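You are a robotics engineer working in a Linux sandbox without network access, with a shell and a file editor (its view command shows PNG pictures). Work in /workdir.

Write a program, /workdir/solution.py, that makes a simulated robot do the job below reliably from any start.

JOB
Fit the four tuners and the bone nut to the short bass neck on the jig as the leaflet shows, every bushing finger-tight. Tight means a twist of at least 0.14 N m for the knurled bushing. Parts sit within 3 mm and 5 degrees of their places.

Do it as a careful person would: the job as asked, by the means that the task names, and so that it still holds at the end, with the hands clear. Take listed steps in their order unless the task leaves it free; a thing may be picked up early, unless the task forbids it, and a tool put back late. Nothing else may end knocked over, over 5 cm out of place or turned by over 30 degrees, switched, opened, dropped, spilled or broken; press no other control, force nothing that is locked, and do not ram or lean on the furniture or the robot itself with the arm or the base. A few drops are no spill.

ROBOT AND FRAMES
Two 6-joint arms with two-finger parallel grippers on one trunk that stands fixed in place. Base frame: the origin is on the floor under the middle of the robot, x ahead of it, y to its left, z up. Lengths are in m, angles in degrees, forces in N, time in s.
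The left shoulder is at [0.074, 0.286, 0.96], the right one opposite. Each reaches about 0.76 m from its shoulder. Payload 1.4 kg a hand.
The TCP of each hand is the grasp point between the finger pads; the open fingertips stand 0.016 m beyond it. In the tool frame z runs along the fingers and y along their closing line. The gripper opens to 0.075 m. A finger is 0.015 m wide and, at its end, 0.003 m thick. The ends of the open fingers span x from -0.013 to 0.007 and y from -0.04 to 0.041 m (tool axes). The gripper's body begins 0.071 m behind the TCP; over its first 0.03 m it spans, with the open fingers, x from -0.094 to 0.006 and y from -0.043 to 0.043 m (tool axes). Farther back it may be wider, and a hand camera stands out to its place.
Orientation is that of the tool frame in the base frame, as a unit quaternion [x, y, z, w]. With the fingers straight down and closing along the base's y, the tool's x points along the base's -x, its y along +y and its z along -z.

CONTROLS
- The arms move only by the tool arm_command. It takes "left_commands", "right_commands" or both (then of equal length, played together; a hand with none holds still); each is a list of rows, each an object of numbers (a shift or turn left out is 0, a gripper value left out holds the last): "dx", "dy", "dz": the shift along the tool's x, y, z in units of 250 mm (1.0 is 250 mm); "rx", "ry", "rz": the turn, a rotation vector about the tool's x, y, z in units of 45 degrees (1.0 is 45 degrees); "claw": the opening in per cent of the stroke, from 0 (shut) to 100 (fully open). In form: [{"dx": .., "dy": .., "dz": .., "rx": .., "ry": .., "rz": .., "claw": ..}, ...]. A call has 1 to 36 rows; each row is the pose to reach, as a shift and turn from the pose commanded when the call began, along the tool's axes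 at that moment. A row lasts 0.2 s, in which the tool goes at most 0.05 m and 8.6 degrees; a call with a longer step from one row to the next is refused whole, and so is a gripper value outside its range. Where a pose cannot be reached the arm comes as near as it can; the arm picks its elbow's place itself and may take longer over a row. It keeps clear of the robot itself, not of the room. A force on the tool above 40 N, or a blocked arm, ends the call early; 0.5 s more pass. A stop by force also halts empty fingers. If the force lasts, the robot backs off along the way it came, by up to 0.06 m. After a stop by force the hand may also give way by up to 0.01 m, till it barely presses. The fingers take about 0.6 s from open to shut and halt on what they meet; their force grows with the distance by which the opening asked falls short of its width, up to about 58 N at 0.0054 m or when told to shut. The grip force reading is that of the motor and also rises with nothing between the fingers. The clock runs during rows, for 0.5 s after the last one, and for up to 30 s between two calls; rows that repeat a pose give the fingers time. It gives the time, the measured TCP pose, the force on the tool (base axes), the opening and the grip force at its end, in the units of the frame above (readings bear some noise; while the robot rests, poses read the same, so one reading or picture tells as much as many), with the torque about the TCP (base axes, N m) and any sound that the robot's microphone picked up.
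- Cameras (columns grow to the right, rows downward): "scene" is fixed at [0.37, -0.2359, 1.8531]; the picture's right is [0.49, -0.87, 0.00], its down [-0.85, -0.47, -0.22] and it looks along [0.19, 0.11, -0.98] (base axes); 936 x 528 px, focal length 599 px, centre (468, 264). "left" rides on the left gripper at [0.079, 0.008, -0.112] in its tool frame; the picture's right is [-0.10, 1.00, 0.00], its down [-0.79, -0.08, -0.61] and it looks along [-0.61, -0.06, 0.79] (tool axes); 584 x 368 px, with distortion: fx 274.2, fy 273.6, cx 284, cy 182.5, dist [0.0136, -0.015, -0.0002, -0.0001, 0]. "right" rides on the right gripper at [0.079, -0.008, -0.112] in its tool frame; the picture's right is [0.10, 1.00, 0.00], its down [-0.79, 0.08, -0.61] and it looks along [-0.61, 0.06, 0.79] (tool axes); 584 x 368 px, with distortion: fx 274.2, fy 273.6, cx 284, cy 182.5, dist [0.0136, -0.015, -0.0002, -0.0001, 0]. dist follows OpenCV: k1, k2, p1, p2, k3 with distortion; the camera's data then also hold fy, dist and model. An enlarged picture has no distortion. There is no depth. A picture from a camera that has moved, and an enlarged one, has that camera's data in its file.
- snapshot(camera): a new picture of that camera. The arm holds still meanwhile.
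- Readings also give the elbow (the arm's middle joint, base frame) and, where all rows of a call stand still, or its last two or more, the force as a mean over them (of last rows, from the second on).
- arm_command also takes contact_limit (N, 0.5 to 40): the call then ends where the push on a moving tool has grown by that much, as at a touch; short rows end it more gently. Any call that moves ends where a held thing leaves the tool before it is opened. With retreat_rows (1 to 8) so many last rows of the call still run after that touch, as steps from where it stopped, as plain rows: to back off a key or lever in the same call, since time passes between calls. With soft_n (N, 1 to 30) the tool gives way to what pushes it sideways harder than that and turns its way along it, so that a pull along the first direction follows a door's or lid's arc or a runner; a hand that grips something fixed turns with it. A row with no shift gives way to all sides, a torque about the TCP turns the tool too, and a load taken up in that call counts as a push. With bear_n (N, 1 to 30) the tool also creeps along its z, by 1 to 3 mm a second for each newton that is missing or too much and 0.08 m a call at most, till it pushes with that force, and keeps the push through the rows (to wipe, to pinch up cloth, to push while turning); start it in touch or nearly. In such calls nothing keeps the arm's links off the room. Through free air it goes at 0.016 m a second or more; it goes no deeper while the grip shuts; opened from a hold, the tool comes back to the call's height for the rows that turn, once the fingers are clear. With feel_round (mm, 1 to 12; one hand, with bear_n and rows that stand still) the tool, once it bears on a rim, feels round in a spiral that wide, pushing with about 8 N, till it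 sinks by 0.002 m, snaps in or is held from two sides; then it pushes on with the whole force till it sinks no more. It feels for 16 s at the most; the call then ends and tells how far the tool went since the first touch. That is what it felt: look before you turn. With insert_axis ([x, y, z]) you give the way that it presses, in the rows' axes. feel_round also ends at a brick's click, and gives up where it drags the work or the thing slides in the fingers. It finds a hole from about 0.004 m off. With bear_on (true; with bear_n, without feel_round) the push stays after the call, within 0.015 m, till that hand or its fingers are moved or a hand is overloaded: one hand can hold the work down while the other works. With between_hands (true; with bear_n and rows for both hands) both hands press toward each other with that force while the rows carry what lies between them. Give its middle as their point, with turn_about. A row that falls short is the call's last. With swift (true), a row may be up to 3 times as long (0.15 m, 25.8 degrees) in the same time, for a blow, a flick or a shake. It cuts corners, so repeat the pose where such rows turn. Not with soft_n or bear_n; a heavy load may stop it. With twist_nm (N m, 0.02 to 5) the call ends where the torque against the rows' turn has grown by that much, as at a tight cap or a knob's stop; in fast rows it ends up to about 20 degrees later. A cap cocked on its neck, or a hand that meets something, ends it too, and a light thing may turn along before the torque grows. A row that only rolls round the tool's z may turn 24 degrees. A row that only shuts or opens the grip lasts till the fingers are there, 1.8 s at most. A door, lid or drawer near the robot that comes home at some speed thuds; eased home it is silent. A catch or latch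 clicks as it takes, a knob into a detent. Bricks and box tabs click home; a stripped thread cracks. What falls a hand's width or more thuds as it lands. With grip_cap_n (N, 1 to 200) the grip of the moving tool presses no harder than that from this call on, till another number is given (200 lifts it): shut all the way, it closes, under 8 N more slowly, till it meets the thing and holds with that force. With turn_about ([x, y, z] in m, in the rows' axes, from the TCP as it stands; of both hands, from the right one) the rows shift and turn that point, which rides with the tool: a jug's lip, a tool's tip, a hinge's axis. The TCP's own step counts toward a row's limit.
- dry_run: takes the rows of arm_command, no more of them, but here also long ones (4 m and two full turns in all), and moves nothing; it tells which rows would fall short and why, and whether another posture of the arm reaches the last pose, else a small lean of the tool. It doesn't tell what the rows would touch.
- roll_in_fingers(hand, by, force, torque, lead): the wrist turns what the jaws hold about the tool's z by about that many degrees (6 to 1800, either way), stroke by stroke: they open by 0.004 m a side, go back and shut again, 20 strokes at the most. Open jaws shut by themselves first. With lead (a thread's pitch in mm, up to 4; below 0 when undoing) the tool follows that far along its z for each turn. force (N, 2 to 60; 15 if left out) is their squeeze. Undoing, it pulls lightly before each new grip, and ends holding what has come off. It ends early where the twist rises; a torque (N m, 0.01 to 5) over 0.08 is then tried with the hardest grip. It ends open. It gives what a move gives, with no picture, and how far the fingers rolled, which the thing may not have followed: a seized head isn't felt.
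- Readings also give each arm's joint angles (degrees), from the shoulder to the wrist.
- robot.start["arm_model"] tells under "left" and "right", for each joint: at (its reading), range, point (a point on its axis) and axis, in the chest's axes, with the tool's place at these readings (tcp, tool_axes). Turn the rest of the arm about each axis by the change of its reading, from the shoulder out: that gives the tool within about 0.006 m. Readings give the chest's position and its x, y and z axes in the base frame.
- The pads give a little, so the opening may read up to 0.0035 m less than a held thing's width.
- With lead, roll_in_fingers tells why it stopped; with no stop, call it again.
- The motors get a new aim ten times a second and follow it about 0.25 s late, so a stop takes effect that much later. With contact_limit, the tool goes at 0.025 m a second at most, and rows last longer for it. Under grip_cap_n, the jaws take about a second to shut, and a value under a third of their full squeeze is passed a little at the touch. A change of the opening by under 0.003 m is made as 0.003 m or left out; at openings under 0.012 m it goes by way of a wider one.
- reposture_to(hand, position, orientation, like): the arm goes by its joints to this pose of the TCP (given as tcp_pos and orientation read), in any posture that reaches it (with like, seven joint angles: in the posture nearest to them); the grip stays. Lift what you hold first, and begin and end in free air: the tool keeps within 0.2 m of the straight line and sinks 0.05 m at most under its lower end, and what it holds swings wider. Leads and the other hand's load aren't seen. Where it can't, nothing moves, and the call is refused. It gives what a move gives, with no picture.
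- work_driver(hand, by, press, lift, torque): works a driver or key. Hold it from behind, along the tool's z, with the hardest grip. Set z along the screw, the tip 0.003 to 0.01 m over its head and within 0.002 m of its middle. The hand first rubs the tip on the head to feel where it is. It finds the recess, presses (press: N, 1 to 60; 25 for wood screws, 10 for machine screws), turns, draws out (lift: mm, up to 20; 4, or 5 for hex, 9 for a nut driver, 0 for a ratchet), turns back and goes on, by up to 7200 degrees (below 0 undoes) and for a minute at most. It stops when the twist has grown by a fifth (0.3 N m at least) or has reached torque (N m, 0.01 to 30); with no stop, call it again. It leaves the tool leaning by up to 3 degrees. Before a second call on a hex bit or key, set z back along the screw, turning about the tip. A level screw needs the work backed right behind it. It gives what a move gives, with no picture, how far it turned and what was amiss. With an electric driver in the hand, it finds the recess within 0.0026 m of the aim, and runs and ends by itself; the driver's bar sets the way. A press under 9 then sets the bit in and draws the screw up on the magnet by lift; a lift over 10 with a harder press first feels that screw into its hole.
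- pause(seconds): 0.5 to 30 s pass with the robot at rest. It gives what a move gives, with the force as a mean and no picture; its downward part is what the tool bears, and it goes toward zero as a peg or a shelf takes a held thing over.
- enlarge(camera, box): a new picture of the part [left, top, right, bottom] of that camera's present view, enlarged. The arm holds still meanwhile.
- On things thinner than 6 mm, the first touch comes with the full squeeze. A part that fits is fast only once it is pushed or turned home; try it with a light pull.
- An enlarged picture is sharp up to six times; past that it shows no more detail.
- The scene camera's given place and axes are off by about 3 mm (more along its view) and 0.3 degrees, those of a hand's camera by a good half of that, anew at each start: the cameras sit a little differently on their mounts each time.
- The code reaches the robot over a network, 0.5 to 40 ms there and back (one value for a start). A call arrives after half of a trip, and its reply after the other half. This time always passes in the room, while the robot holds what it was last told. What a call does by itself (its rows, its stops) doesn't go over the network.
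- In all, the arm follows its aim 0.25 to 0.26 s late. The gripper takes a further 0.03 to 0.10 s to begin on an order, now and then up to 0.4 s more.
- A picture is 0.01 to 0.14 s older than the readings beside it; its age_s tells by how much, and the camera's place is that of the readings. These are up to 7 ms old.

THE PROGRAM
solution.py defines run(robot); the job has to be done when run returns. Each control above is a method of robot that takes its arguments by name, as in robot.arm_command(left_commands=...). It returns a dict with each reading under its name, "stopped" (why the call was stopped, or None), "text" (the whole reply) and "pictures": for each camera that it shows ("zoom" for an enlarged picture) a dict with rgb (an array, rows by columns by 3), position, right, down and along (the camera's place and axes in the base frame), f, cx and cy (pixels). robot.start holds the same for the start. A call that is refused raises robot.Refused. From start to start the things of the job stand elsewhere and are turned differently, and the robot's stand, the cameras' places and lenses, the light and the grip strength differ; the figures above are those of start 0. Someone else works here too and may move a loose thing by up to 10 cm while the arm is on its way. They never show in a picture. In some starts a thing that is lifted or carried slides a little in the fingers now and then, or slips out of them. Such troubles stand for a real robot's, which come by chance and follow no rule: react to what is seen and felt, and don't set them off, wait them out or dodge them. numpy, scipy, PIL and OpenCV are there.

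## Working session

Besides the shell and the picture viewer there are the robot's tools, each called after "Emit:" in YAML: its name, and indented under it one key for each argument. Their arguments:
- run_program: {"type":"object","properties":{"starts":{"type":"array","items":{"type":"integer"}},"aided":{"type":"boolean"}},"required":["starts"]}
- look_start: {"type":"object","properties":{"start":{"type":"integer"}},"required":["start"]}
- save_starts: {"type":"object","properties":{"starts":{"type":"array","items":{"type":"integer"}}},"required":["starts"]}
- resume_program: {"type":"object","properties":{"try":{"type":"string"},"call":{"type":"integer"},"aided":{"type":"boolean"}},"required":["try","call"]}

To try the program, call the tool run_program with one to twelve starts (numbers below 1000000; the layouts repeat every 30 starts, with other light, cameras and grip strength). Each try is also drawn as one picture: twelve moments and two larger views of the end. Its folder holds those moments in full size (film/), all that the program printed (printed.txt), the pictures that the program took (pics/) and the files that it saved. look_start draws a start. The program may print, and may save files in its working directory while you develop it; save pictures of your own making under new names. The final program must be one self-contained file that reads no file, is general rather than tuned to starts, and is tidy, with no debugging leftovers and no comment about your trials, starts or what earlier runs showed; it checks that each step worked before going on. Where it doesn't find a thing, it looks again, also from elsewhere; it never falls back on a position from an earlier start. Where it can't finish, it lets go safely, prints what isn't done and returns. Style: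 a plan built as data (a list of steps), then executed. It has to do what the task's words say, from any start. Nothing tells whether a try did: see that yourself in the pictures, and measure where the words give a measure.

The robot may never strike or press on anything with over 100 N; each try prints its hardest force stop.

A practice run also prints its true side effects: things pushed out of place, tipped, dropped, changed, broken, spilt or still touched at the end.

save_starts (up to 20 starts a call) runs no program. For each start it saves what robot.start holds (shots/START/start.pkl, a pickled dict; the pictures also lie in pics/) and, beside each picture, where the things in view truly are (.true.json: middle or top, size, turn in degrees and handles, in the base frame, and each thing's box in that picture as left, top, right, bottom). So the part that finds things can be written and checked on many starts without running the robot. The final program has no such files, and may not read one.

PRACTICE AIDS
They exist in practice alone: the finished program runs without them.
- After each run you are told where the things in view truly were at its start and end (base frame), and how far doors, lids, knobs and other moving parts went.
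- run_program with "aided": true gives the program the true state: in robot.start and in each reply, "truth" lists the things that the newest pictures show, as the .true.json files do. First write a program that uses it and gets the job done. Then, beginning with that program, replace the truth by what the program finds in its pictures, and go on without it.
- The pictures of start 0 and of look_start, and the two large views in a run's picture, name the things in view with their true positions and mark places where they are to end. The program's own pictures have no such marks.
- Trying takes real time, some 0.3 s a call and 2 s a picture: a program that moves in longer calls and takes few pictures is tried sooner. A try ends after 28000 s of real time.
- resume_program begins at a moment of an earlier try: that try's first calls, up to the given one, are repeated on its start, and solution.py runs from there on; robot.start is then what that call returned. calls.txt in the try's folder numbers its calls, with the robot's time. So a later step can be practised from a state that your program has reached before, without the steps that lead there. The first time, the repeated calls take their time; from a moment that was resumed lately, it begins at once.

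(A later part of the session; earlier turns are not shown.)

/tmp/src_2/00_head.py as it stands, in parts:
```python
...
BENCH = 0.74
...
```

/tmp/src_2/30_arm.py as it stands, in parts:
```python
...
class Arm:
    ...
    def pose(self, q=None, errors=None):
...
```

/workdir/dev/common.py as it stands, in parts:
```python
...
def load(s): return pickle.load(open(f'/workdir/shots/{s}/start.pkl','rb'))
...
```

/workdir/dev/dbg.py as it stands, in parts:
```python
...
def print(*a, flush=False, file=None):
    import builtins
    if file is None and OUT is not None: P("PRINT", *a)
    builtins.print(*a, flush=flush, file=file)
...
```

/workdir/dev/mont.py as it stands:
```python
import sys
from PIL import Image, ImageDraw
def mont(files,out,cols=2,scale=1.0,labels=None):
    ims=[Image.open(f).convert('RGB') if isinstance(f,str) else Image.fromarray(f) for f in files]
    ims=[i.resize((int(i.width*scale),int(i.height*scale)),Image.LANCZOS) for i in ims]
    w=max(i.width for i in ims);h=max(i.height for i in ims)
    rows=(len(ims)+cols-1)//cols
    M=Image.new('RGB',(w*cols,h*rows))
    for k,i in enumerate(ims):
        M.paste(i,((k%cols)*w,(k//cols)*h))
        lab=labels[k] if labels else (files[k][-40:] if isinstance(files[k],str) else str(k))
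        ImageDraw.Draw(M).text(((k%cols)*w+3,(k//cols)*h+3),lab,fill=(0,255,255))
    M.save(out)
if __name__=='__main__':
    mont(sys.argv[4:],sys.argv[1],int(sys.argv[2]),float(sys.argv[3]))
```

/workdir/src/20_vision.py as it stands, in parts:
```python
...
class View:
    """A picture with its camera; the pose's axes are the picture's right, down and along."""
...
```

```bash
cd /workdir; cat src/65_neck* src/70_rings*; cat dev/dbg.py dev/lib.py dev/e11.py dev/t89.py
```

```text
# ---------------------------------------------------------------- the neck

NECK_MIDDLE = np.array([NECK_AXIS - 1, -297.0, 16.0]) * MM
HEAD_MIDDLE = np.array([0.0, -1.5 * PITCH, HEAD_BACK]) * MM
OVER_TIPS, OVER_THREADS = ((BOARD + top - CORK_TOP - HEAD_BACK) * MM for top in (POST_TOP, THREAD_TOP))


def neck_pinch(y, cant, lean):
    """The hand's pose on the neck, in its frame, and the width between the pads (mm).

    The closing line is canted, so that the far pad bears on the fretboard's edge and the near
    pad under the round back; the hand leans along the neck.
    """
    c, s = np.cos(cant * DEG), np.sin(cant * DEG)
    width = half_width(y) * c + (FRETBOARD - SLOT_FLOOR) * s + np.hypot(half_width(y) * c, 22 * s)
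    edge = shift((NECK_AXIS + half_width(y)) * MM, y * MM, FRETBOARD * MM) @ turn("y", -cant)
    depth = 6 + 0.4 * max(0, 20 - cant)
    return edge @ shift(-width / 2 * MM) @ pinch(np.copysign(90, lean), abs(lean), -depth), width


def neck_over(goal, height, roll=0.0, pitch=0.0):
    """The neck with its head that high over its goal, and rolled and pitched about the head."""
    return goal @ shift(*HEAD_MIDDLE) @ shift(z=height) @ turn("y", -roll) @ turn("x", pitch) @ shift(*-HEAD_MIDDLE)


def neck_leg(cell, neck, goal):
    """The best grip for the neck; where the arm falls short, the neck is carried rolled a little."""
    around, own = cell.relief(0.003, neck), Relief([neck], 0.004)
    best = Leg(np.inf)
    for arm, y, cant, lean in itertools.product(cell.arms, range(-330, -265, 15), range(0, 29, 2), range(-45, 50, 10)):
        grip, width = neck_pinch(y, cant, lean)
        hand, skin = neck.pose @ grip, hand_skin(round(width + 10) * MM)
        cost = ((y - NECK_MIDDLE[1] / MM) / 30) ** 2 + (cant / 22) ** 2 + (lean / 50) ** 2
        if cost > best.cost or cost + strain(arm, hand) >= best.cost:
            continue
        if around.headroom(apply(hand, skin)) < MM or own.headroom(apply(hand, skin[skin[:, 2] < -0.05])) < MM:
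            continue
        cost += strain(arm, hand) + strain(arm, shift(z=0.07) @ hand)
        for roll in range(0, 15, 2):
            hands = [neck_over(goal, height, roll) @ grip for height in (OVER_TIPS + 0.01, OVER_THREADS * (roll > 2))]
            total = cost + (roll / 6) ** 2 + sum(strain(arm, hand) for hand in hands) / 2
            if total < best.cost and around.headroom(apply(hands[1], skin)) > MM:
                best = Leg(total, arm, Hold(width - 0.5, width + 12, width + 14, 200), grip, goal, roll)
    if best.cost == np.inf:
        raise Setback("no arm can take the neck to the jig")
    return best


def take_neck(cell, neck, leg):
    arm, inward = leg.arm, leg.grip[:3, 2] * [1, 0, 1]

    def short_of_grip(distance):
        return neck.pose @ shift(*(-distance * inward / np.linalg.norm(inward))) @ leg.grip

    cell.travel(arm, arm.solve(short_of_grip(0.05)), width=leg.hold.opening * MM)
    if cell.refit(arm, [cell.look(arm)], [neck], spread(1, 0, 0, 0.2)) < 0.3:
        raise Setback("the neck is not where it was")
    arm.line(short_of_grip(0.025))
    arm.settle(short_of_grip(0.025), spread(2, 3, 2, 2))
    arm.line(short_of_grip(0.003))
    cell.look(arm)
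    arm.settle(short_of_grip(0), spread(1.5, 1, 1.5, 1.2))
    arm.fingers(0, 6, grip_cap_n=200)
    if abs(arm.width / MM - leg.hold.width + 1) > 4:
        raise Setback("the fingers missed the neck")
    cell.loose.remove(neck)
    arm.hold(neck, MASS["neck"], NECK_MIDDLE)


def inspect_neck(cell, arm, sigma=spread(1, 1.5, 1, 0.4)):
    """Looks how the neck lies in the fingers, and tells how high its head is over its seat."""
    views = [cell.look(arm), cell.close_up(apply(arm.held.pose, HEAD_MIDDLE))]
    if cell.refit(arm, views, [arm.held], sigma) < 0.3:
        raise Setback("the neck is not seen in the fingers")
    return apply(arm.held.pose, HEAD_MIDDLE)[2] - BENCH - (CORK_TOP + HEAD_BACK) * MM


def thread_neck(cell, arm, leg):
    """Starts the head's holes on the four posts."""
    for _ in range(4):
        for wider in (1, 1.1, 1.2, 1.4, 1.6):
            inspect_neck(cell, arm)
            entry = neck_over(leg.goal, OVER_TIPS, leg.tilt, 1.0) @ inverse(arm.grip)
            if not arm.settle(entry, wider * spread(0.9, 5, 1.5, 0.5), apply(arm.grip, HEAD_MIDDLE), 0.01, 5):
                break
        arm.press(apply(arm.held.pose, HEAD_MIDDLE)[2] - apply(entry @ arm.grip, HEAD_MIDDLE)[2] + 0.013)
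        if inspect_neck(cell, arm) < OVER_TIPS - 0.005:
            return
        arm.rise(0.02)
    raise Setback("the neck does not go over the posts")


def leave_neck(cell, arm, leg):
    """Opens the fingers and draws them off the neck the way they came."""
    inward = arm.pose()[:3, 2] * [1, 0, 1]
    neck = let_go(arm, leg.hold.release)
    neck.pose = leg.goal
    cell.loose.append(neck)
    arm.line(shift(*(-0.05 * inward / np.linalg.norm(inward))) @ arm.pose())


def fit_neck(cell, index):
    goal = seat(cell, "neck", index)
    neck = cell.loose_parts("neck", goal)[0]
    leg = neck_leg(cell, neck, goal)
    if not cell.take_turn(leg.arm):
        leg = neck_leg(cell, neck, goal)
        cell.take_turn(leg.arm)
    arm, lying = leg.arm, neck.pose
    take_neck(cell, neck, leg)
    for height in (0.025, CORK_TOP * MM + OVER_TIPS + 0.02):
        arm.line(shift(z=height) @ lying @ inverse(arm.grip))
        inspect_neck(cell, arm, spread(2, 3, 3, 1))
    arm.line(neck_over(goal, OVER_TIPS + 0.022, leg.tilt, 1.0) @ inverse(arm.grip))
    thread_neck(cell, arm, leg)
    if leg.tilt <= 2:
        arm.rise(-inspect_neck(cell, arm), pace=0.2)
        inspect_neck(cell, arm)
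    leave_neck(cell, arm, leg)
    if not check_seat(cell, "neck", index):
        raise Setback("the neck does not sit in its place")
# ---------------------------------------------------------------- washers, bushings and the nut

KNURL, TIGHT = HOLDS["bushing"][0], 0.14


def thread_on(cell, kind, index, lift):
    """Takes a ring, lowers it over a post to that far above its seat and lets it go."""
    goal = shift(z=lift) @ seat(cell, kind, index)
    arm, leg = fetch(cell, kind, goal)
    tips, threads = (BENCH + height * MM - goal[2, 3] for height in (TIPS, THREADS))
    insert(cell, arm, leg, tips, 0.006, spread(0.9, 3.5, 2.5, 4))
    arm.rise(-over_goal(arm, leg) - 0.002)
    if not has_sunk(cell, arm, leg, threads + 0.004):
        raise Setback(f"the {kind} does not go down its post")
    leave_fitted(cell, leg, index, 0.03)


def fit_washer(cell, index):
    thread_on(cell, "washer", index, 0.005)


def fit_bushing(cell, index):
    thread_on(cell, "bushing", index, 0)


def sweep(cell, arm, bushing, home):
    """The lean and the headings of the widest clockwise swing round a bushing; it has to begin at ease."""
    costs = np.roll(Planner(cell, bushing).costs(arm, home, KNURL, KNURL.release), len(YAWS) // 2, 0)
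    swings = [(0, 0, 0, 0)]
    for (lean, *_), column in zip(KNURL.grips, costs.T):
        for free, run in itertools.groupby(zip(YAWS[::-1] - 180, column[::-1]), lambda entry: entry[1] < 3.5):
            run = np.array(list(itertools.dropwhile(lambda entry: entry[1] > 2.7, run)))
            if free and len(run):
                swings.append((len(run) - run[:, 1].mean(), lean, run[0, 0], run[-1, 0]))
    return max(swings)


class Spanner:
    """Turns a bushing stroke by stroke, with the leaning hand swinging round the post."""

    SHORT = 5

    def __init__(self, cell, index):
        self.cell, self.bushing, self.trim = cell, cell.fitted["bushing", index], np.zeros(3)
        self.home = seat(cell, "washer", index) @ shift(z=WASHER_THICK * MM)
        swings = {arm: sweep(cell, arm, self.bushing, self.home) for arm in cell.arms}
        self.arm = max(swings, key=swings.get)
        _, lean, first, last = swings[self.arm]
        self.angle = first - last
        if self.angle < 30:
            raise Setback("no arm has room to turn the bushing")
        self.grips = [pinch(yaw, lean, KNURL.corners[0]) for yaw in np.linspace(first, last, int(self.angle / 7.2) + 2)]

    @property
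    def height(self):
        """How high the bushing stands over the washer."""
        return self.bushing.place[2] - self.home[2, 3]

    def look(self):
        anchors = [thing for thing in self.cell.fitted.values() if thing is not self.bushing]
        view = self.cell.look(self.arm, anchors)
        others = anchors + hand_parts(self.arm.pose(), self.arm.width) + [GROUND]
        guesses = [Thing("bushing", shift(z=z) @ self.home) for z in np.arange(0, 0.0075, MM)]
        fits = {guess: Fit([view], [guess], others, guess.place, spread(0.6, 2, 0.3, 0), (3, 1.5)) for guess in guesses}
        best = max(fits, key=lambda guess: fits[guess].quality)
        if fits[best].quality > 0.35:
            self.bushing.pose = shift(z=best.moved(fits[best].move).place[2] - self.home[2, 3]) @ self.home

    def swing(self, grips, trim=(0, 0, 0), **options):
        self.arm.follow([self.arm.solve(shift(*trim) @ self.bushing.pose @ grip) for grip in grips], **options)

    def straddle(self):
        """Lowers the open fingers round the bushing, in the middle of the swing."""
        arm, grip = self.arm, self.grips[len(self.grips) // 2]
        self.cell.take_turn(arm)
        self.cell.travel(arm, arm.lifted(arm.solve(self.bushing.pose @ grip), 0.028), width=KNURL.release * MM)
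        self.look()
        arm.settle(shift(z=0.028) @ self.bushing.pose @ grip, spread(2.5, 10, 2, 3))
        arm.rise(apply(self.bushing.pose @ grip, PAD)[2] + 0.002 - apply(arm.pose(), PAD)[2])

    def lift_off(self):
        self.arm.fingers(KNURL.release * MM)
        self.arm.rise(0.028)
        self.arm.find_aim()

    def swing_back(self):
        """Opens and goes back to the first grip; each miss there trims the swings that follow."""
        turns = [np.linalg.norm(gap(self.bushing.pose @ grip, self.arm.pose())[3:]) for grip in self.grips]
        grips = self.grips[max(np.argmin(turns) - 1, 0)::-1]
        for _ in range(5):
            self.swing(grips, self.trim, width=KNURL.release * MM, wait=2)
            self.look()
            miss = self.arm.miss(self.bushing.pose @ self.grips[0], PAD)[0][:3]
            near = np.abs(miss).max() < 0.003
            self.trim = np.clip(self.trim + (0.4 if near else 0.8) * miss, -0.01, 0.01)
            if near:
                return
            grips = self.grips[1:3] + self.grips[3::-1]
        raise Setback("the fingers do not get round the bushing")

    def stroke(self, force, length=None):
        """Swings clockwise with that grip; tells the twist felt at the end, or None if the fingers came off."""
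        if self.arm.adrift:
            self.lift_off()
            self.straddle()
        self.swing_back()
        width = (KNURL.width - 7 if force else KNURL.release) * MM
        try:
            self.swing(self.grips[1:length], width=width, wait=3, grip_cap_n=force or KNURL.force)
        except Halt:
            return None
        if force and self.arm.width < (KNURL.width - 3.5) * MM:
            return None
        return self.arm.moment[2] + np.cross(self.arm.pose()[:3, 3] - self.bushing.place, self.arm.force)[2]

    def is_tight(self, idle):
        """Short strokes with the hardest grip, till the bushing has twice borne the twist or runs freely."""
        twists = []
        while len(twists) < 8:
            twist = self.stroke(200, self.SHORT)
            twists.append(0.6 * TIGHT if twist is None else twist - idle)
            if sum(twist > 1.2 * TIGHT for twist in twists) == 2 or max(twists) < 0.5 * TIGHT:
                break
        return sum(twist > 1.2 * TIGHT for twist in twists) == 2


def tighten(cell, index):
    """Runs a bushing down with long, light strokes and makes it tight with short, hard ones."""
    spanner = Spanner(cell, index)
    spanner.straddle()
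    idle, tight = spanner.stroke(0, spanner.SHORT) or 0.0, False
    for _ in range(6 + int(3000 / spanner.angle)):
        free = spanner.stroke(KNURL.force) is not None
        spanner.bushing.pose = shift(z=-min(spanner.angle / 360 * MM, max(spanner.height, 0))) @ spanner.bushing.pose
        tight = (spanner.height < 0.3 * MM or not free) and spanner.is_tight(idle)
        if tight:
            break
    spanner.lift_off()
    spanner.look()
    if not tight or spanner.height > 1.2 * MM:
        raise Setback("the bushing is not tight on its washer")


def fit_nut(cell, index):
    depth, tolerance = (FRETBOARD - SLOT_FLOOR) * MM, np.array([1.0 * MM, 0.4 * MM, 3.5 * MM, 2 * DEG, 2 * DEG, DEG])
    arm, leg = fetch(cell, "nut", seat(cell, "nut", index))
    insert(cell, arm, leg, depth, depth, tolerance, NUT_GROPING)
    leave_fitted(cell, leg, index, 0.02)
import pickle, time, copy, os, traceback
np.set_printoptions(linewidth=200, suppress=True, precision=1)
LOG = []
class Spy:
    def __init__(s, robot):
        s.r, s.n, s.t, s.truth, s.start, s.Refused, s.last = robot, 0, 0.0, None, robot.start, robot.Refused, robot.start
    def __getattr__(s, name):
        def call(**k):
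            s.n += 1
            r = getattr(s.r, name)(**k)
            if "time_s" in r: s.t = r["time_s"]; s.last = r
            if r.get("truth"): s.truth = r["truth"]
            t = r.get("text", "")
            if r.get("stopped") or "sound" in t.lower() or "heard" in t.lower():
                P("  !", r.get("stopped"), [l for l in t.split("\n") if "sound" in l.lower() or "heard" in l.lower()])
            return r
        return call
SPY = None
def P(*a):
    print("[%d %.0fs]" % (SPY.n, SPY.t), *a, flush=True, file=OUT)
OUT = None
def six(g): return np.r_[g[:3] / MM, g[3:] / DEG]
def pack(view):
    return dict(jpg=cv2.imencode(".jpg", view.rgb, [1, 95])[1], pose=view.pose.copy(), focal=view.focal, centre=view.centre, bend=view.bend)
def state(cell):
    ids = {id(t): k for k, t in cell.fitted.items()}
    return dict(loose=[(t.kind, t.pose.copy()) for t in cell.loose], fitted={k: t.pose.copy() for k, t in cell.fitted.items()},
        arms=[dict({k: copy.deepcopy(v) for k, v in a.__dict__.items() if k not in ("robot", "held")}, held=a.held and a.held.kind) for a in cell.arms])
def restore(cell, st):
    cell.loose = [Thing(*t) for t in st["loose"]]
    cell.fitted = {k: Thing(k[0], p) for k, p in st["fitted"].items()}
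    for a, d in zip(cell.arms, st["arms"]):
        a.__dict__.update(copy.deepcopy(d)); a.adrift = d.get("adrift", False)
        if a.held: a.held = Thing(a.held, a.pose() @ a.grip)
def note(cell, tag, arm=None, view=None, **k):
    LOG.append(dict(tag=tag, n=SPY.n, t=SPY.t, arm=arm and arm.name, view=view and pack(view), state=state(cell), truth=SPY.truth, **k))
SENDS = []
def dump(): pickle.dump(LOG, open("log.pkl", "wb")); pickle.dump(SENDS, open("sends.pkl", "wb"))
_send = Arm.send
def send(self, aims, width=None, hold=2, pace=1.0, **k):
    import sys
    d = dict(n=SPY.n + 1, side=self.side, q0=self.q.copy(), r0=self.reading.copy(), aim0=self.aim.copy(), aims=np.array(aims), load=self.load, held=self.held and self.held.kind, by=[sys._getframe(i).f_code.co_name for i in (1, 2, 3)], bias=self.bias.copy(), pace=pace, hold=hold)
    try: _send(self, aims, width, hold, pace, **k)
    except Halt:
        P("  HALT", SPY.last["text"].replace("\n", " | ")[:int(os.environ.get("HL", 260))]); raise
    SENDS.append(dict(d, q1=self.q.copy(), r1=self.reading.copy(), t=SPY.t, width=self.width, force=SPY.last[self.name + "_ft_force"], moment=SPY.last[self.name + "_moment"]))
Arm.send = send
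def resume(robot, table):
    """table: [(run, call)]; picks the entry whose joint readings match the start."""
    cell = begin(robot)
    if os.getcwd().startswith("/tmp/mock"): return None
    import glob
    best = None
    for run, n in table:
        L = pickle.load(open(glob.glob("/workdir/runs/%s*/log.pkl" % run)[0], "rb")); e = [e for e in L if e["n"] == n][-1]
        d = max(np.abs(d["reading"] - a.reading).max() for d, a in zip(e["state"]["arms"], cell.arms)) + abs(e["t"] - robot.start["time_s"])
        if best is None or d < best[0]: best = d, run, n, e
    d, run, n, e = best
    restore(cell, e.get("after", e["state"])); SPY.n = n
    for a in cell.arms: a.read(robot.start)
    cell.scene = View(robot.snapshot(camera="scene")["pictures"]["scene"]); SPY.n += 1
    P("resumed", run, n, "off %.2f" % d); return cell
_look, _refit, _close_up, _settle, _learn = Cell.look, Cell.refit, Cell.close_up, Arm.settle, Arm.learn
_Fit = Fit.__init__
LASTFIT = []
def fit_init(self, *a, **k):
    _Fit(self, *a, **k); LASTFIT[:] = [self]
Fit.__init__ = fit_init
def look(self, arm, *a, **k):
    before, t0, hv = arm.pose() , time.process_time(), self.hand_view
    seen = []
    self.hand_view = lambda arm: seen.append(hv(arm)) or seen[0]
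    try:
        view = _look(self, arm, *a, **k)
    finally:
        del self.hand_view
        f = LASTFIT[0]
        P("look", arm.name[0], six(gap(arm.pose(), before)), "q %.2f n %d cpu %.1f" % (f.quality, f.count, time.process_time() - t0), "el %.0f/%.0f c %.0f" % (arm.reading[2], arm.q[2], (arm.errors[TOOL_SHIFT] - arm.offset_slope @ arm.errors[:6])[0] / MM))
        note(self, "look", arm, seen[0])
    return view
def refit(self, arm, views, things, *a, **k):
    thing = things[0]; before = thing.pose
    q = _refit(self, arm, views, things, *a, **k)
    P(" refit", thing.kind, six(gap(thing.pose, before)), "q %.2f n %d" % (q, LASTFIT[0].count), "at", (apply(inverse(self.jig.pose), thing.place)) / MM)
    if LOG and LOG[-1]["n"] == SPY.n: LOG[-1]["after"] = state(self)
    return q
def close_up(self, place):
    view = _close_up(self, place); note(self, "zoom", None, view); return view
def settle(self, target, tolerance, point=PAD, hover=None, tries=TRIMS):
    m = self.miss(target, point, hover)[0]
    n = _settle(self, target, tolerance, point, hover, tries)
    P(" settle", six(m), *(("->", six(self.miss(target, point, hover)[0]), n, "steps", "FAILED" * (n == tries)) if n else ()))
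    return n
Cell.look, Cell.refit, Cell.close_up, Arm.settle = look, refit, close_up, settle
def begin(robot):
    global SPY, OUT
    SPY = Spy(robot); OUT = None if os.getcwd().startswith("/tmp/mock") else open("log.txt", "w")
    return Cell(SPY)
_leg, _fingers, _press = Planner.leg, Arm.fingers, Arm.press
def leg(self, goal):
    t0 = time.process_time(); l = _leg(self, goal)
    if l.cost == np.inf: P("LEG none", self.part.kind, self.part.place, slant(self.part.pose)); return l
    def d(T): return "%.0f,%.0f y%.0f l%.0f" % (T[0, 3] / MM, T[1, 3] / MM, np.arctan2(-T[0, 1], T[1, 1]) / DEG, 180 - slant(T))
    P("LEG", self.part.kind, l.arm.name, d(self.part.pose @ l.grip), "->", d(l.goal @ l.grip), "w", l.hold.width, "tilt", l.tilt, "last" if l.last else "stage", "cost %.1f cpu %.1f" % (l.cost, time.process_time() - t0))
    return l
def fingers(self, width, *a, **k):
    self.mock_width = MOCKW[0]
    _fingers(self, width, *a, **k); P(" fingers %.1f -> %.1f  %.0f N" % (width / MM, self.width / MM, SPY.last[self.name + "_grip_force"]))
def press(arm, *a, **k):
    b = arm.pose(); _press(arm, *a, **k); P(" press", six(gap(arm.pose(), b)), "of %.1f" % (a[0] / MM), "F", SPY.last[arm.name + "_ft_force"], "part", arm.held and (arm.held.place - [0, 0, BENCH]) / MM)
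MOCKW = [0]
_take = take
def take(cell, part, leg):
    MOCKW[0] = leg.hold.width * MM
    return _take(cell, part, leg)
Planner.leg, Arm.fingers, Arm.press = leg, fingers, press

_neck_leg = neck_leg
def neck_leg(cell, neck, goal):
    t0 = time.process_time(); l = _neck_leg(cell, neck, goal); g = l.grip; MOCKW[0] = l.hold.width * MM
    P("LEG neck", l.arm.name, "y %.0f cant %.0f lean %.0f roll %d width %.1f cost %.1f cpu %.1f" % (apply(g, PAD)[1] / MM, np.arctan2(g[0, 2], -g[2, 2]) / DEG, np.arcsin(g[1, 2]) / DEG, l.tilt, l.hold.width, l.cost, time.process_time() - t0))
    return l
_inspect_neck = inspect_neck
def inspect_neck(cell, arm, *a):
    h = _inspect_neck(cell, arm, *a)
    seat = cell.jig.pose @ shift(z=CORK_TOP * MM) @ shift(*HEAD_MIDDLE)
    P("  head", six(gap(arm.held.pose @ shift(*HEAD_MIDDLE), seat)), "w %.1f" % (arm.width / MM), "F", SPY.last[arm.name + "_ft_force"], "lag", arm.aim - arm.reading)
    return h

_stroke, _straddle, _back = Spanner.stroke, Spanner.straddle, Spanner.swing_back
def straddle(self):
    MOCKW[0] = self.arm.mock_width = 0.02
    g = self.grips
    P("SWEEP", self.arm.name, "lean %.0f yaw %.0f..%.0f" % (180 - slant(g[0]), *[np.arctan2(-T[0, 1], T[1, 1]) / DEG for T in (g[0], g[-1])]))
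    _straddle(self)
def swing_back(self):
    n = SPY.n; _back(self); self.m0 = six(self.arm.miss(self.bushing.pose @ self.grips[0], PAD)[0])[:3], (SPY.n - n) // 2
def stroke(self, force, length=None):
    arm = self.arm
    r = _stroke(self, force, length)
    P("STROKE f%d" % force, "short" if length else "long", "w %.1f" % (arm.width / MM), "start", *self.m0, "trim", self.trim / MM, "end", six(arm.miss(self.bushing.pose @ self.grips[:length][-1], PAD)[0])[:3], "h %.1f" % (self.height / MM), "twist", r and "%.2f" % r)
    if os.getcwd().startswith("/tmp/mock") and force == 200 and self.height < 1e-4: return 0.3
    return r
Spanner.stroke, Spanner.straddle, Spanner.swing_back = stroke, straddle, swing_back
_carry_out, _survey, _run = carry_out, Cell.survey, run
def print(*a, flush=False, file=None):
    import builtins
    if file is None and OUT is not None: P("PRINT", *a)
    builtins.print(*a, flush=flush, file=file)
def carry_out(cell, step):
    P("STEP", step.name); note(cell, "step", step=step.name)
    r = _carry_out(cell, step); dump(); return r
def survey(self):
    try: _survey(self)
    finally: P("SURVEY", collections.Counter(t.kind for t in self.loose).most_common())
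Cell.survey = survey
_panorama = Cell.panorama
def panorama(self):
    v = _panorama(self); note(self, "panorama", None, v); return v
Cell.panorama = panorama
_cs, _acc = check_seat, accept
def check_seat(cell, kind, index):
    r = _cs(cell, kind, index); P("ABOVE", kind, r, "q %.2f n %d" % (LASTFIT[0].quality, LASTFIT[0].count)); return r
def accept(cell, part, index):
    g = six(gap(part.pose, seat(cell, part.kind, index))); r = _acc(cell, part, index); P(" accept", part.kind, g, r); return r
def run_from(cell, first=0, last=None, skip=()):
    try:
        left = list(itertools.dropwhile(lambda step: carry_out(cell, step), [s for s in PLAN[first:last] if s.action not in skip]))
        for arm in cell.arms:
            with contextlib.suppress(Setback, SPY.Refused): stand_down(cell, arm)
        P("LEFT", [s.name for s in left]); note(cell, "end")
    except Exception:
        traceback.print_exc()
    dump()
def run(robot):
    run_from(begin(robot))
import glob,pickle,json,time,sys
for _f in sorted(glob.glob('/workdir/src/*.py')): exec(compile(open(_f).read(),_f,'exec'))
from PIL import Image
from mont import mont
np.set_printoptions(linewidth=200,suppress=True,precision=2)
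def truth(s): return json.load(open(f'/workdir/shots/{s}/pics/000_scene.true.json'))['things']
def overlay(view,things,others=(),k=1,crop=None,flip=False,spacing=4):
    im=view.rgb.clip(0,255).astype(np.uint8)
    im=cv2.resize(im,None,fx=k,fy=k,interpolation=cv2.INTER_CUBIC)
    e=Edges(view,list(things),list(others),spacing)
    if len(e.points):
        f,c=e.offsets(np.eye(4),2)
        for p,ff,cc in zip(view.project(e.points),f,c):
            col=(0,255,0) if cc>0.3 and abs(ff)<1 else (255,0,0) if cc>0.3 else (0,80,255)
            x,y=int(p[0]*k),int(p[1]*k); im[max(y-(k>1),0):y+1,max(x-(k>1),0):x+1]=col
    if crop is not None: im=im[crop[1]*k:crop[3]*k,crop[0]*k:crop[2]*k]
    return np.ascontiguousarray(im[::-1,::-1] if flip else im)
def flat(view,z,x0,x1,y0,y1,res):
    X,Y=np.meshgrid(np.arange(x1,x0,-res),np.arange(y1,y0,-res),indexing='ij')
    return view.colours(view.project(np.stack([X,Y,np.full_like(X,z)],-1)),0.3).astype(np.uint8)
def from_truth(T):
    out=[]
    for t in T:
        c=t['centre'];n=t['name'];y=t['yaw']
        if n=='short bass neck': out.append(Thing('neck',standing(c[0],c[1],y+90)@shift(0.0175,0.2645)))
        if n=='bass tuner': out.append(Thing('tuner',standing(c[0],c[1],y+90)@shift(-0.0205)))
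        if n=='washer': out.append(Thing('washer',standing(c[0],c[1],0,0.015)))
        if n=='knurled bushing': out.append(Thing('bushing',standing(c[0],c[1])))
        if n=='bone nut': out.append(Thing('nut',standing(c[0],c[1],y+90)))
    w=[t for t in out if t.kind=='washer']
    out.append(Thing('rest',standing(*w[0].place[:2],np.degrees(np.arctan2(*(w[0].place-w[-1].place)[[1,0]]))-90)))
    return out
BENCHT=Thing('bench',standing(0.6,0))
def unpack(d):
    v=View.__new__(View);v.rgb=cv2.imdecode(d['jpg'],1);v.size=np.array(v.rgb.shape[1::-1]);v.focal,v.centre,v.bend,v.pose,v.blurred=d['focal'],d['centre'],d['bend'],d['pose'].copy(),{}
    return v
def cell_of(st):
    c=Cell.__new__(Cell);c.loose=[Thing(*t) for t in st['loose']];c.missed=[];c.fitted={k:Thing(k[0],p) for k,p in st['fitted'].items()};c.arms=[]
    for d in st['arms']:
        a=Arm.__new__(Arm);a.__dict__.update(d);c.arms.append(a)
        if a.held: a.held=Thing(a.held,a.pose()@a.grip)
    return c
def log(run): return pickle.load(open(sorted(glob.glob(f'/workdir/runs/{run}*/log.pkl'),key=len)[0],'rb'))
def shown(e,k=1,crop=None,bare=False):
    c=cell_of(e.get('after',e['state']));v=unpack(e['view']);T=c.things+[a.held for a in c.arms if a.held]
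    for a in c.arms:
        if a.name==e['arm']: v.pose=a.pose()@a.mount
        if a.mount is not None: T+=hand_parts(a.pose(),a.width)
    return overlay(v,[] if bare else T,[GROUND],k,crop,bool(e['arm']))
def run(robot):
    run_from(begin(robot), skip=(tighten,))
from lib import *
import sys
_bf=best_fit
Q={}
def best_fit(views,things,*a,**k):
    f=_bf(views,things,*a,**k); Q[tuple(np.round((f.move@things[0].pose)[:3,3],5))]=(f.quality,f.count); return f
import lib; lib.best_fit=best_fit
for d in sorted(glob.glob('/workdir/runs/03[45]*/log.pkl'))[int(sys.argv[1])::2]:
    L=pickle.load(open(d,'rb')); P=[x for x in L if x['tag']=='panorama']
    for e in P[:1]+P[1:][-1:]:
        v=unpack(e['view']); c=cell_of(e['state']); c.park=lambda a:None; c.panorama=lambda:v
        t0=time.time(); c.survey(); out=[]
        n=collections.Counter(t.kind for t in c.things)
        for kind in ('tuner','nut','bushing','washer'):
            out+=['%s %s s%d q%.2f n%d'%(kind,np.round(apply(inverse(c.jig.pose),t.place)/MM).astype(int),slant(t.pose),*Q[tuple(np.round(t.place,5))]) for t in c.find(v,kind,2,True)]
        print(d.split('/')[3],e['n'],sum(n.values()),out,flush=True)
```

Emit:
save_starts:
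  starts: [30,31,32,33,34,35,36,37,38,39,40,41,42,43,44,45,46,47,48,49]

```text
shots/30: start.pkl, pics/000_scene.true.json, pics/000_right.true.json, pics/000_left.true.json
shots/31: start.pkl, pics/000_scene.true.json, pics/000_right.true.json, pics/000_left.true.json
shots/32: start.pkl, pics/000_scene.true.json, pics/000_right.true.json, pics/000_left.true.json
shots/33: start.pkl, pics/000_scene.true.json, pics/000_right.true.json, pics/000_left.true.json
shots/34: start.pkl, pics/000_scene.true.json, pics/000_right.true.json, pics/000_left.true.json
shots/35: start.pkl, pics/000_scene.true.json, pics/000_right.true.json, pics/000_left.true.json
shots/36: start.pkl, pics/000_scene.true.json, pics/000_right.true.json, pics/000_left.true.json
shots/37: start.pkl, pics/000_scene.true.json, pics/000_right.true.json, pics/000_left.true.json
shots/38: start.pkl, pics/000_scene.true.json, pics/000_right.true.json, pics/000_left.true.json
shots/39: start.pkl, pics/000_scene.true.json, pics/000_right.true.json, pics/000_left.true.json
shots/40: start.pkl, pics/000_scene.true.json, pics/000_right.true.json, pics/000_left.true.json
shots/41: start.pkl, pics/000_scene.true.json, pics/000_right.true.json, pics/000_left.true.json
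shots/42: start.pkl, pics/000_scene.true.json, pics/000_right.true.json, pics/000_left.true.json
shots/43: start.pkl, pics/000_scene.true.json, pics/000_right.true.json, pics/000_left.true.json
shots/44: start.pkl, pics/000_scene.true.json, pics/000_right.true.json, pics/000_left.true.json
shots/45: start.pkl, pics/000_scene.true.json, pics/000_right.true.json, pics/000_left.true.json
shots/46: start.pkl, pics/000_scene.true.json, pics/000_right.true.json, pics/000_left.true.json
shots/47: start.pkl, pics/000_scene.true.json, pics/000_right.true.json, pics/000_left.true.json
shots/48: start.pkl, pics/000_scene.true.json, pics/000_right.true.json, pics/000_left.true.json
shots/49: start.pkl, pics/000_scene.true.json, pics/000_right.true.json, pics/000_left.true.json
```

```bash
cd /workdir; cat > dev/t90.py <<'E'
from lib import *
ims=[]
for s in list(range(20))+list(range(30,50)):
    st=pickle.load(open(f'/workdir/shots/{s}/start.pkl','rb')); p=st['pictures']['scene']
    v=View(p)
    c=v.pose[:3,3]; al=v.pose[:3,2]; hit=c+al*(BENCH-c[2])/al[2]
    print(s,np.round(c,2),'hit',np.round(hit[:2],2),'f %.0f'%p['f'],v.size, 'right',np.round(v.pose[:2,0],2))
E
cd dev; python t90.py; cat mont.py
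```

```text
0 [ 0.37 -0.24  1.85] hit [ 0.59 -0.12] f 599 [936 528] right [ 0.49 -0.87]
1 [0.09 0.29 2.12] hit [0.56 0.16] f 725 [936 528] right [-0.27 -0.96]
2 [0.28 0.23 1.85] hit [0.53 0.06] f 696 [936 528] right [-0.58 -0.82]
3 [0.09 0.08 2.19] hit [0.45 0.02] f 725 [936 528] right [-0.17 -0.99]
4 [0.13 0.16 1.86] hit [0.54 0.16] f 658 [936 528] right [-0. -1.]
5 [0.33 0.11 1.9 ] hit [0.47 0.  ] f 662 [936 528] right [-0.63 -0.78]
6 [0.3  0.17 1.88] hit [0.59 0.11] f 725 [936 528] right [-0.2  -0.98]
7 [ 0.16 -0.19  2.09] hit [0.44 0.13] f 725 [936 528] right [ 0.76 -0.65]
8 [ 0.31 -0.02  1.85] hit [0.49 0.17] f 617 [936 528] right [ 0.73 -0.68]
9 [0.38 0.16 1.85] hit [ 0.54 -0.03] f 669 [936 528] right [-0.75 -0.66]
10 [0.33 0.04 1.84] hit [0.52 0.19] f 561 [936 528] right [ 0.63 -0.78]
11 [ 0.16 -0.17  2.17] hit [0.59 0.03] f 725 [936 528] right [ 0.42 -0.91]
12 [0.2  0.07 1.87] hit [0.55 0.  ] f 650 [936 528] right [-0.19 -0.98]
13 [ 0.08 -0.23  2.21] hit [0.47 0.11] f 725 [936 528] right [ 0.65 -0.76]
14 [0.31 0.75 1.52] hit [0.48 0.08] f 633 [936 528] right [-0.97 -0.25]
15 [0.2  0.48 2.16] hit [0.48 0.21] f 725 [936 528] right [-0.7  -0.72]
16 [-0.01  0.27  2.16] hit [0.43 0.1 ] f 725 [936 528] right [-0.36 -0.93]
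17 [ 0.32 -0.23  1.87] hit [0.5  0.08] f 662 [936 528] right [ 0.87 -0.49]
18 [ 0.33 -0.3   1.85] hit [0.51 0.03] f 600 [936 528] right [ 0.87 -0.49]
19 [0.34 0.03 1.81] hit [0.49 0.07] f 523 [936 528] right [ 0.23 -0.97]
30 [ 0.22 -0.3   1.8 ] hit [ 0.61 -0.12] f 639 [936 528] right [ 0.43 -0.9 ]
31 [0.31 0.3  1.84] hit [0.49 0.13] f 689 [936 528] right [-0.71 -0.71]
32 [ 0.16 -0.95  1.58] hit [0.5  0.12] f 725 [936 528] right [ 0.95 -0.3 ]
33 [ 0.17 -0.01  1.81] hit [0.51 0.12] f 593 [936 528] right [ 0.35 -0.94]
34 [ 0.29 -0.28  1.87] hit [0.46 0.15] f 515 [936 528] right [ 0.93 -0.37]
35 [0.15 0.8  1.49] hit [0.51 0.11] f 625 [936 528] right [-0.89 -0.45]
36 [ 0.3  -0.25  1.85] hit [0.5  0.14] f 638 [936 528] right [ 0.89 -0.45]
37 [0.31 0.03 1.8 ] hit [0.42 0.09] f 544 [936 528] right [ 0.44 -0.9 ]
38 [0.39 0.02 1.88] hit [0.49 0.15] f 593 [936 528] right [ 0.8 -0.6]
39 [ 0.33 -0.23  1.85] hit [0.51 0.01] f 587 [936 528] right [ 0.79 -0.61]
40 [0.31 0.07 1.84] hit [0.54 0.2 ] f 584 [936 528] right [ 0.46 -0.89]
41 [0.36 0.18 1.85] hit [0.57 0.04] f 725 [936 528] right [-0.54 -0.84]
42 [ 0.3  -0.21  1.86] hit [0.51 0.16] f 578 [936 528] right [ 0.88 -0.48]
43 [ 0.15 -0.22  1.85] hit [0.48 0.08] f 677 [936 528] right [ 0.67 -0.74]
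44 [-0.01  0.71  1.38] hit [0.61 0.03] f 655 [936 528] right [-0.74 -0.67]
45 [0.27 0.81 1.55] hit [0.54 0.16] f 608 [936 528] right [-0.92 -0.38]
46 [-0.15  0.98  1.71] hit [0.53 0.17] f 725 [936 528] right [-0.77 -0.64]
47 [0.38 0.04 1.82] hit [0.53 0.09] f 580 [936 528] right [ 0.35 -0.94]
48 [ 0.35 -0.3   1.75] hit [0.57 0.  ] f 570 [936 528] right [ 0.81 -0.59]
49 [0.35 0.12 1.88] hit [ 0.46 -0.03] f 543 [936 528] right [-0.82 -0.57]
import sys
from PIL import Image, ImageDraw
def mont(files,out,cols=2,scale=1.0,labels=None):
    ims=[Image.open(f).convert('RGB') if isinstance(f,str) else Image.fromarray(f) for f in files]
    ims=[i.resize((int(i.width*scale),int(i.height*scale)),Image.LANCZOS) for i in ims]
    w=max(i.width for i in ims);h=max(i.height for i in ims)
    rows=(len(ims)+cols-1)//cols
    M=Image.new('RGB',(w*cols,h*rows))
    for k,i in enumerate(ims):
        M.paste(i,((k%cols)*w,(k//cols)*h))
        lab=labels[k] if labels else (files[k][-40:] if isinstance(files[k],str) else str(k))
        ImageDraw.Draw(M).text(((k%cols)*w+3,(k//cols)*h+3),lab,fill=(0,255,255))
    M.save(out)
if __name__=='__main__':
    mont(sys.argv[4:],sys.argv[1],int(sys.argv[2]),float(sys.argv[3]))
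```

```bash
cd /workdir; python dev/mont.py /tmp/m.png 2 0.85 $(for s in 14 32 35 44 45 46; do echo shots/$s/pics/000_scene.png; done); ls runs | tail -12
```

```text
035_start2
035_start3
035_start5
035_start9
036_start30
036_start33
036_start34
036_start35
036_start39
036_start40
036_start41
036_start46
```

View /tmp/m.png

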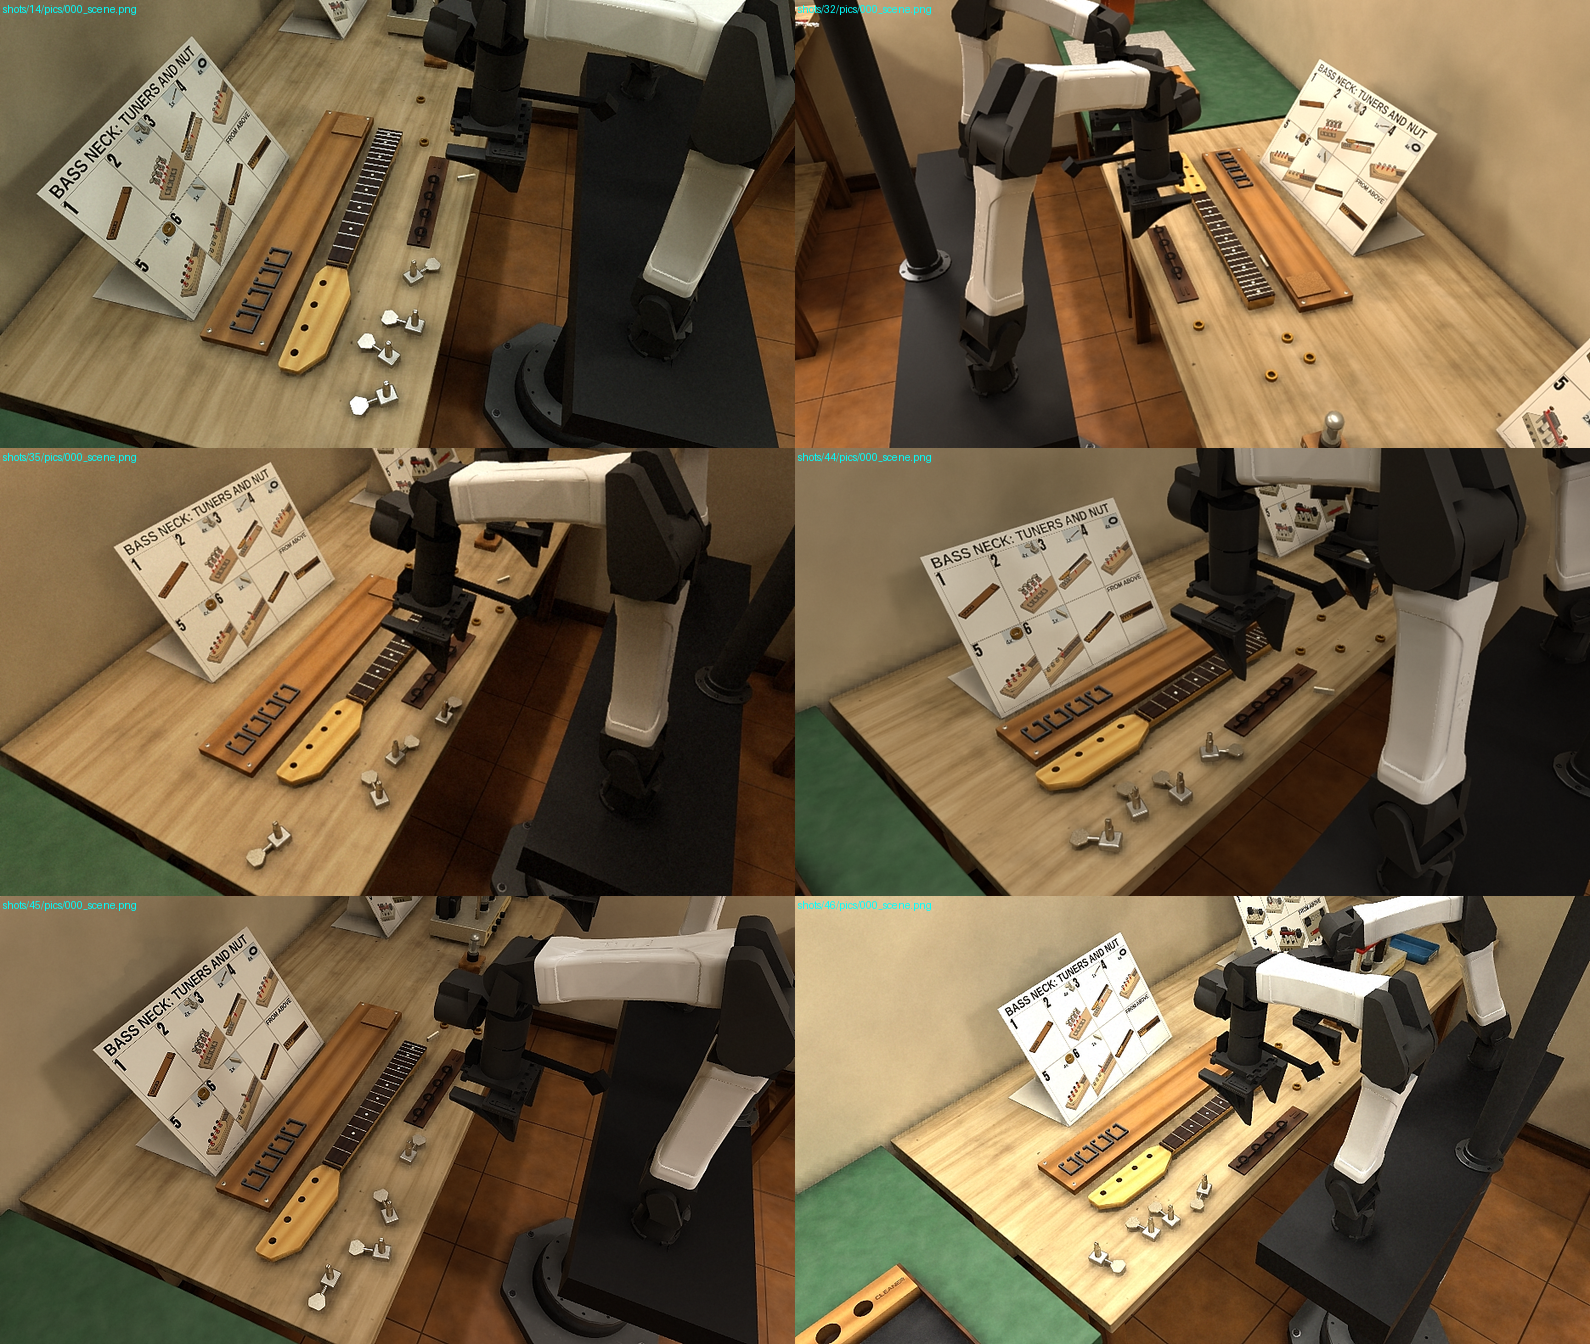

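Emit:
save_starts:
  starts: [60,61,62,63,64,65,66,67,68,69,70,71,72,73,74,75,76,77,78,79]

```text
shots/60: start.pkl, pics/000_scene.true.json, pics/000_right.true.json, pics/000_left.true.json
shots/61: start.pkl, pics/000_scene.true.json, pics/000_right.true.json, pics/000_left.true.json
shots/62: start.pkl, pics/000_scene.true.json, pics/000_right.true.json, pics/000_left.true.json
shots/63: start.pkl, pics/000_scene.true.json, pics/000_right.true.json, pics/000_left.true.json
shots/64: start.pkl, pics/000_scene.true.json, pics/000_right.true.json, pics/000_left.true.json
shots/65: start.pkl, pics/000_scene.true.json, pics/000_right.true.json, pics/000_left.true.json
shots/66: start.pkl, pics/000_scene.true.json, pics/000_right.true.json, pics/000_left.true.json
shots/67: start.pkl, pics/000_scene.true.json, pics/000_right.true.json, pics/000_left.true.json
shots/68: start.pkl, pics/000_scene.true.json, pics/000_right.true.json, pics/000_left.true.json
shots/69: start.pkl, pics/000_scene.true.json, pics/000_right.true.json, pics/000_left.true.json
shots/70: start.pkl, pics/000_scene.true.json, pics/000_right.true.json, pics/000_left.true.json
shots/71: start.pkl, pics/000_scene.true.json, pics/000_right.true.json, pics/000_left.true.json
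shots/72: start.pkl, pics/000_scene.true.json, pics/000_right.true.json, pics/000_left.true.json
shots/73: start.pkl, pics/000_scene.true.json, pics/000_right.true.json, pics/000_left.true.json
shots/74: start.pkl, pics/000_scene.true.json, pics/000_right.true.json, pics/000_left.true.json
shots/75: start.pkl, pics/000_scene.true.json, pics/000_right.true.json, pics/000_left.true.json
shots/76: start.pkl, pics/000_scene.true.json, pics/000_right.true.json, pics/000_left.true.json
shots/77: start.pkl, pics/000_scene.true.json, pics/000_right.true.json, pics/000_left.true.json
shots/78: start.pkl, pics/000_scene.true.json, pics/000_right.true.json, pics/000_left.true.json
shots/79: start.pkl, pics/000_scene.true.json, pics/000_right.true.json, pics/000_left.true.json
```

Emit:
save_starts:
  starts: [90,91,92,93,94,95,96,97,98,99,100,101,102,103,104,105,106,107,108,109]

```text
shots/90: start.pkl, pics/000_scene.true.json, pics/000_right.true.json, pics/000_left.true.json
shots/91: start.pkl, pics/000_scene.true.json, pics/000_right.true.json, pics/000_left.true.json
shots/92: start.pkl, pics/000_scene.true.json, pics/000_right.true.json, pics/000_left.true.json
shots/93: start.pkl, pics/000_scene.true.json, pics/000_right.true.json, pics/000_left.true.json
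shots/94: start.pkl, pics/000_scene.true.json, pics/000_right.true.json, pics/000_left.true.json
shots/95: start.pkl, pics/000_scene.true.json, pics/000_right.true.json, pics/000_left.true.json
shots/96: start.pkl, pics/000_scene.true.json, pics/000_right.true.json, pics/000_left.true.json
shots/97: start.pkl, pics/000_scene.true.json, pics/000_right.true.json, pics/000_left.true.json
shots/98: start.pkl, pics/000_scene.true.json, pics/000_right.true.json, pics/000_left.true.json
shots/99: start.pkl, pics/000_scene.true.json, pics/000_right.true.json, pics/000_left.true.json
shots/100: start.pkl, pics/000_scene.true.json, pics/000_right.true.json, pics/000_left.true.json
shots/101: start.pkl, pics/000_scene.true.json, pics/000_right.true.json, pics/000_left.true.json
shots/102: start.pkl, pics/000_scene.true.json, pics/000_right.true.json, pics/000_left.true.json
shots/103: start.pkl, pics/000_scene.true.json, pics/000_right.true.json, pics/000_left.true.json
shots/104: start.pkl, pics/000_scene.true.json, pics/000_right.true.json, pics/000_left.true.json
shots/105: start.pkl, pics/000_scene.true.json, pics/000_right.true.json, pics/000_left.true.json
shots/106: start.pkl, pics/000_scene.true.json, pics/000_right.true.json, pics/000_left.true.json
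shots/107: start.pkl, pics/000_scene.true.json, pics/000_right.true.json, pics/000_left.true.json
shots/108: start.pkl, pics/000_scene.true.json, pics/000_right.true.json, pics/000_left.true.json
shots/109: start.pkl, pics/000_scene.true.json, pics/000_right.true.json, pics/000_left.true.json
```

Emit:
save_starts:
  starts: [120,121,122,123,124,125,126,127,128,129,130,131,132,133,134,135,136,137,138,139]

```text
shots/120: start.pkl, pics/000_scene.true.json, pics/000_right.true.json, pics/000_left.true.json
shots/121: start.pkl, pics/000_scene.true.json, pics/000_right.true.json, pics/000_left.true.json
shots/122: start.pkl, pics/000_scene.true.json, pics/000_right.true.json, pics/000_left.true.json
shots/123: start.pkl, pics/000_scene.true.json, pics/000_right.true.json, pics/000_left.true.json
shots/124: start.pkl, pics/000_scene.true.json, pics/000_right.true.json, pics/000_left.true.json
shots/125: start.pkl, pics/000_scene.true.json, pics/000_right.true.json, pics/000_left.true.json
shots/126: start.pkl, pics/000_scene.true.json, pics/000_right.true.json, pics/000_left.true.json
shots/127: start.pkl, pics/000_scene.true.json, pics/000_right.true.json, pics/000_left.true.json
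shots/128: start.pkl, pics/000_scene.true.json, pics/000_right.true.json, pics/000_left.true.json
shots/129: start.pkl, pics/000_scene.true.json, pics/000_right.true.json, pics/000_left.true.json
shots/130: start.pkl, pics/000_scene.true.json, pics/000_right.true.json, pics/000_left.true.json
shots/131: start.pkl, pics/000_scene.true.json, pics/000_right.true.json, pics/000_left.true.json
shots/132: start.pkl, pics/000_scene.true.json, pics/000_right.true.json, pics/000_left.true.json
shots/133: start.pkl, pics/000_scene.true.json, pics/000_right.true.json, pics/000_left.true.json
shots/134: start.pkl, pics/000_scene.true.json, pics/000_right.true.json, pics/000_left.true.json
shots/135: start.pkl, pics/000_scene.true.json, pics/000_right.true.json, pics/000_left.true.json
shots/136: start.pkl, pics/000_scene.true.json, pics/000_right.true.json, pics/000_left.true.json
shots/137: start.pkl, pics/000_scene.true.json, pics/000_right.true.json, pics/000_left.true.json
shots/138: start.pkl, pics/000_scene.true.json, pics/000_right.true.json, pics/000_left.true.json
shots/139: start.pkl, pics/000_scene.true.json, pics/000_right.true.json, pics/000_left.true.json
```

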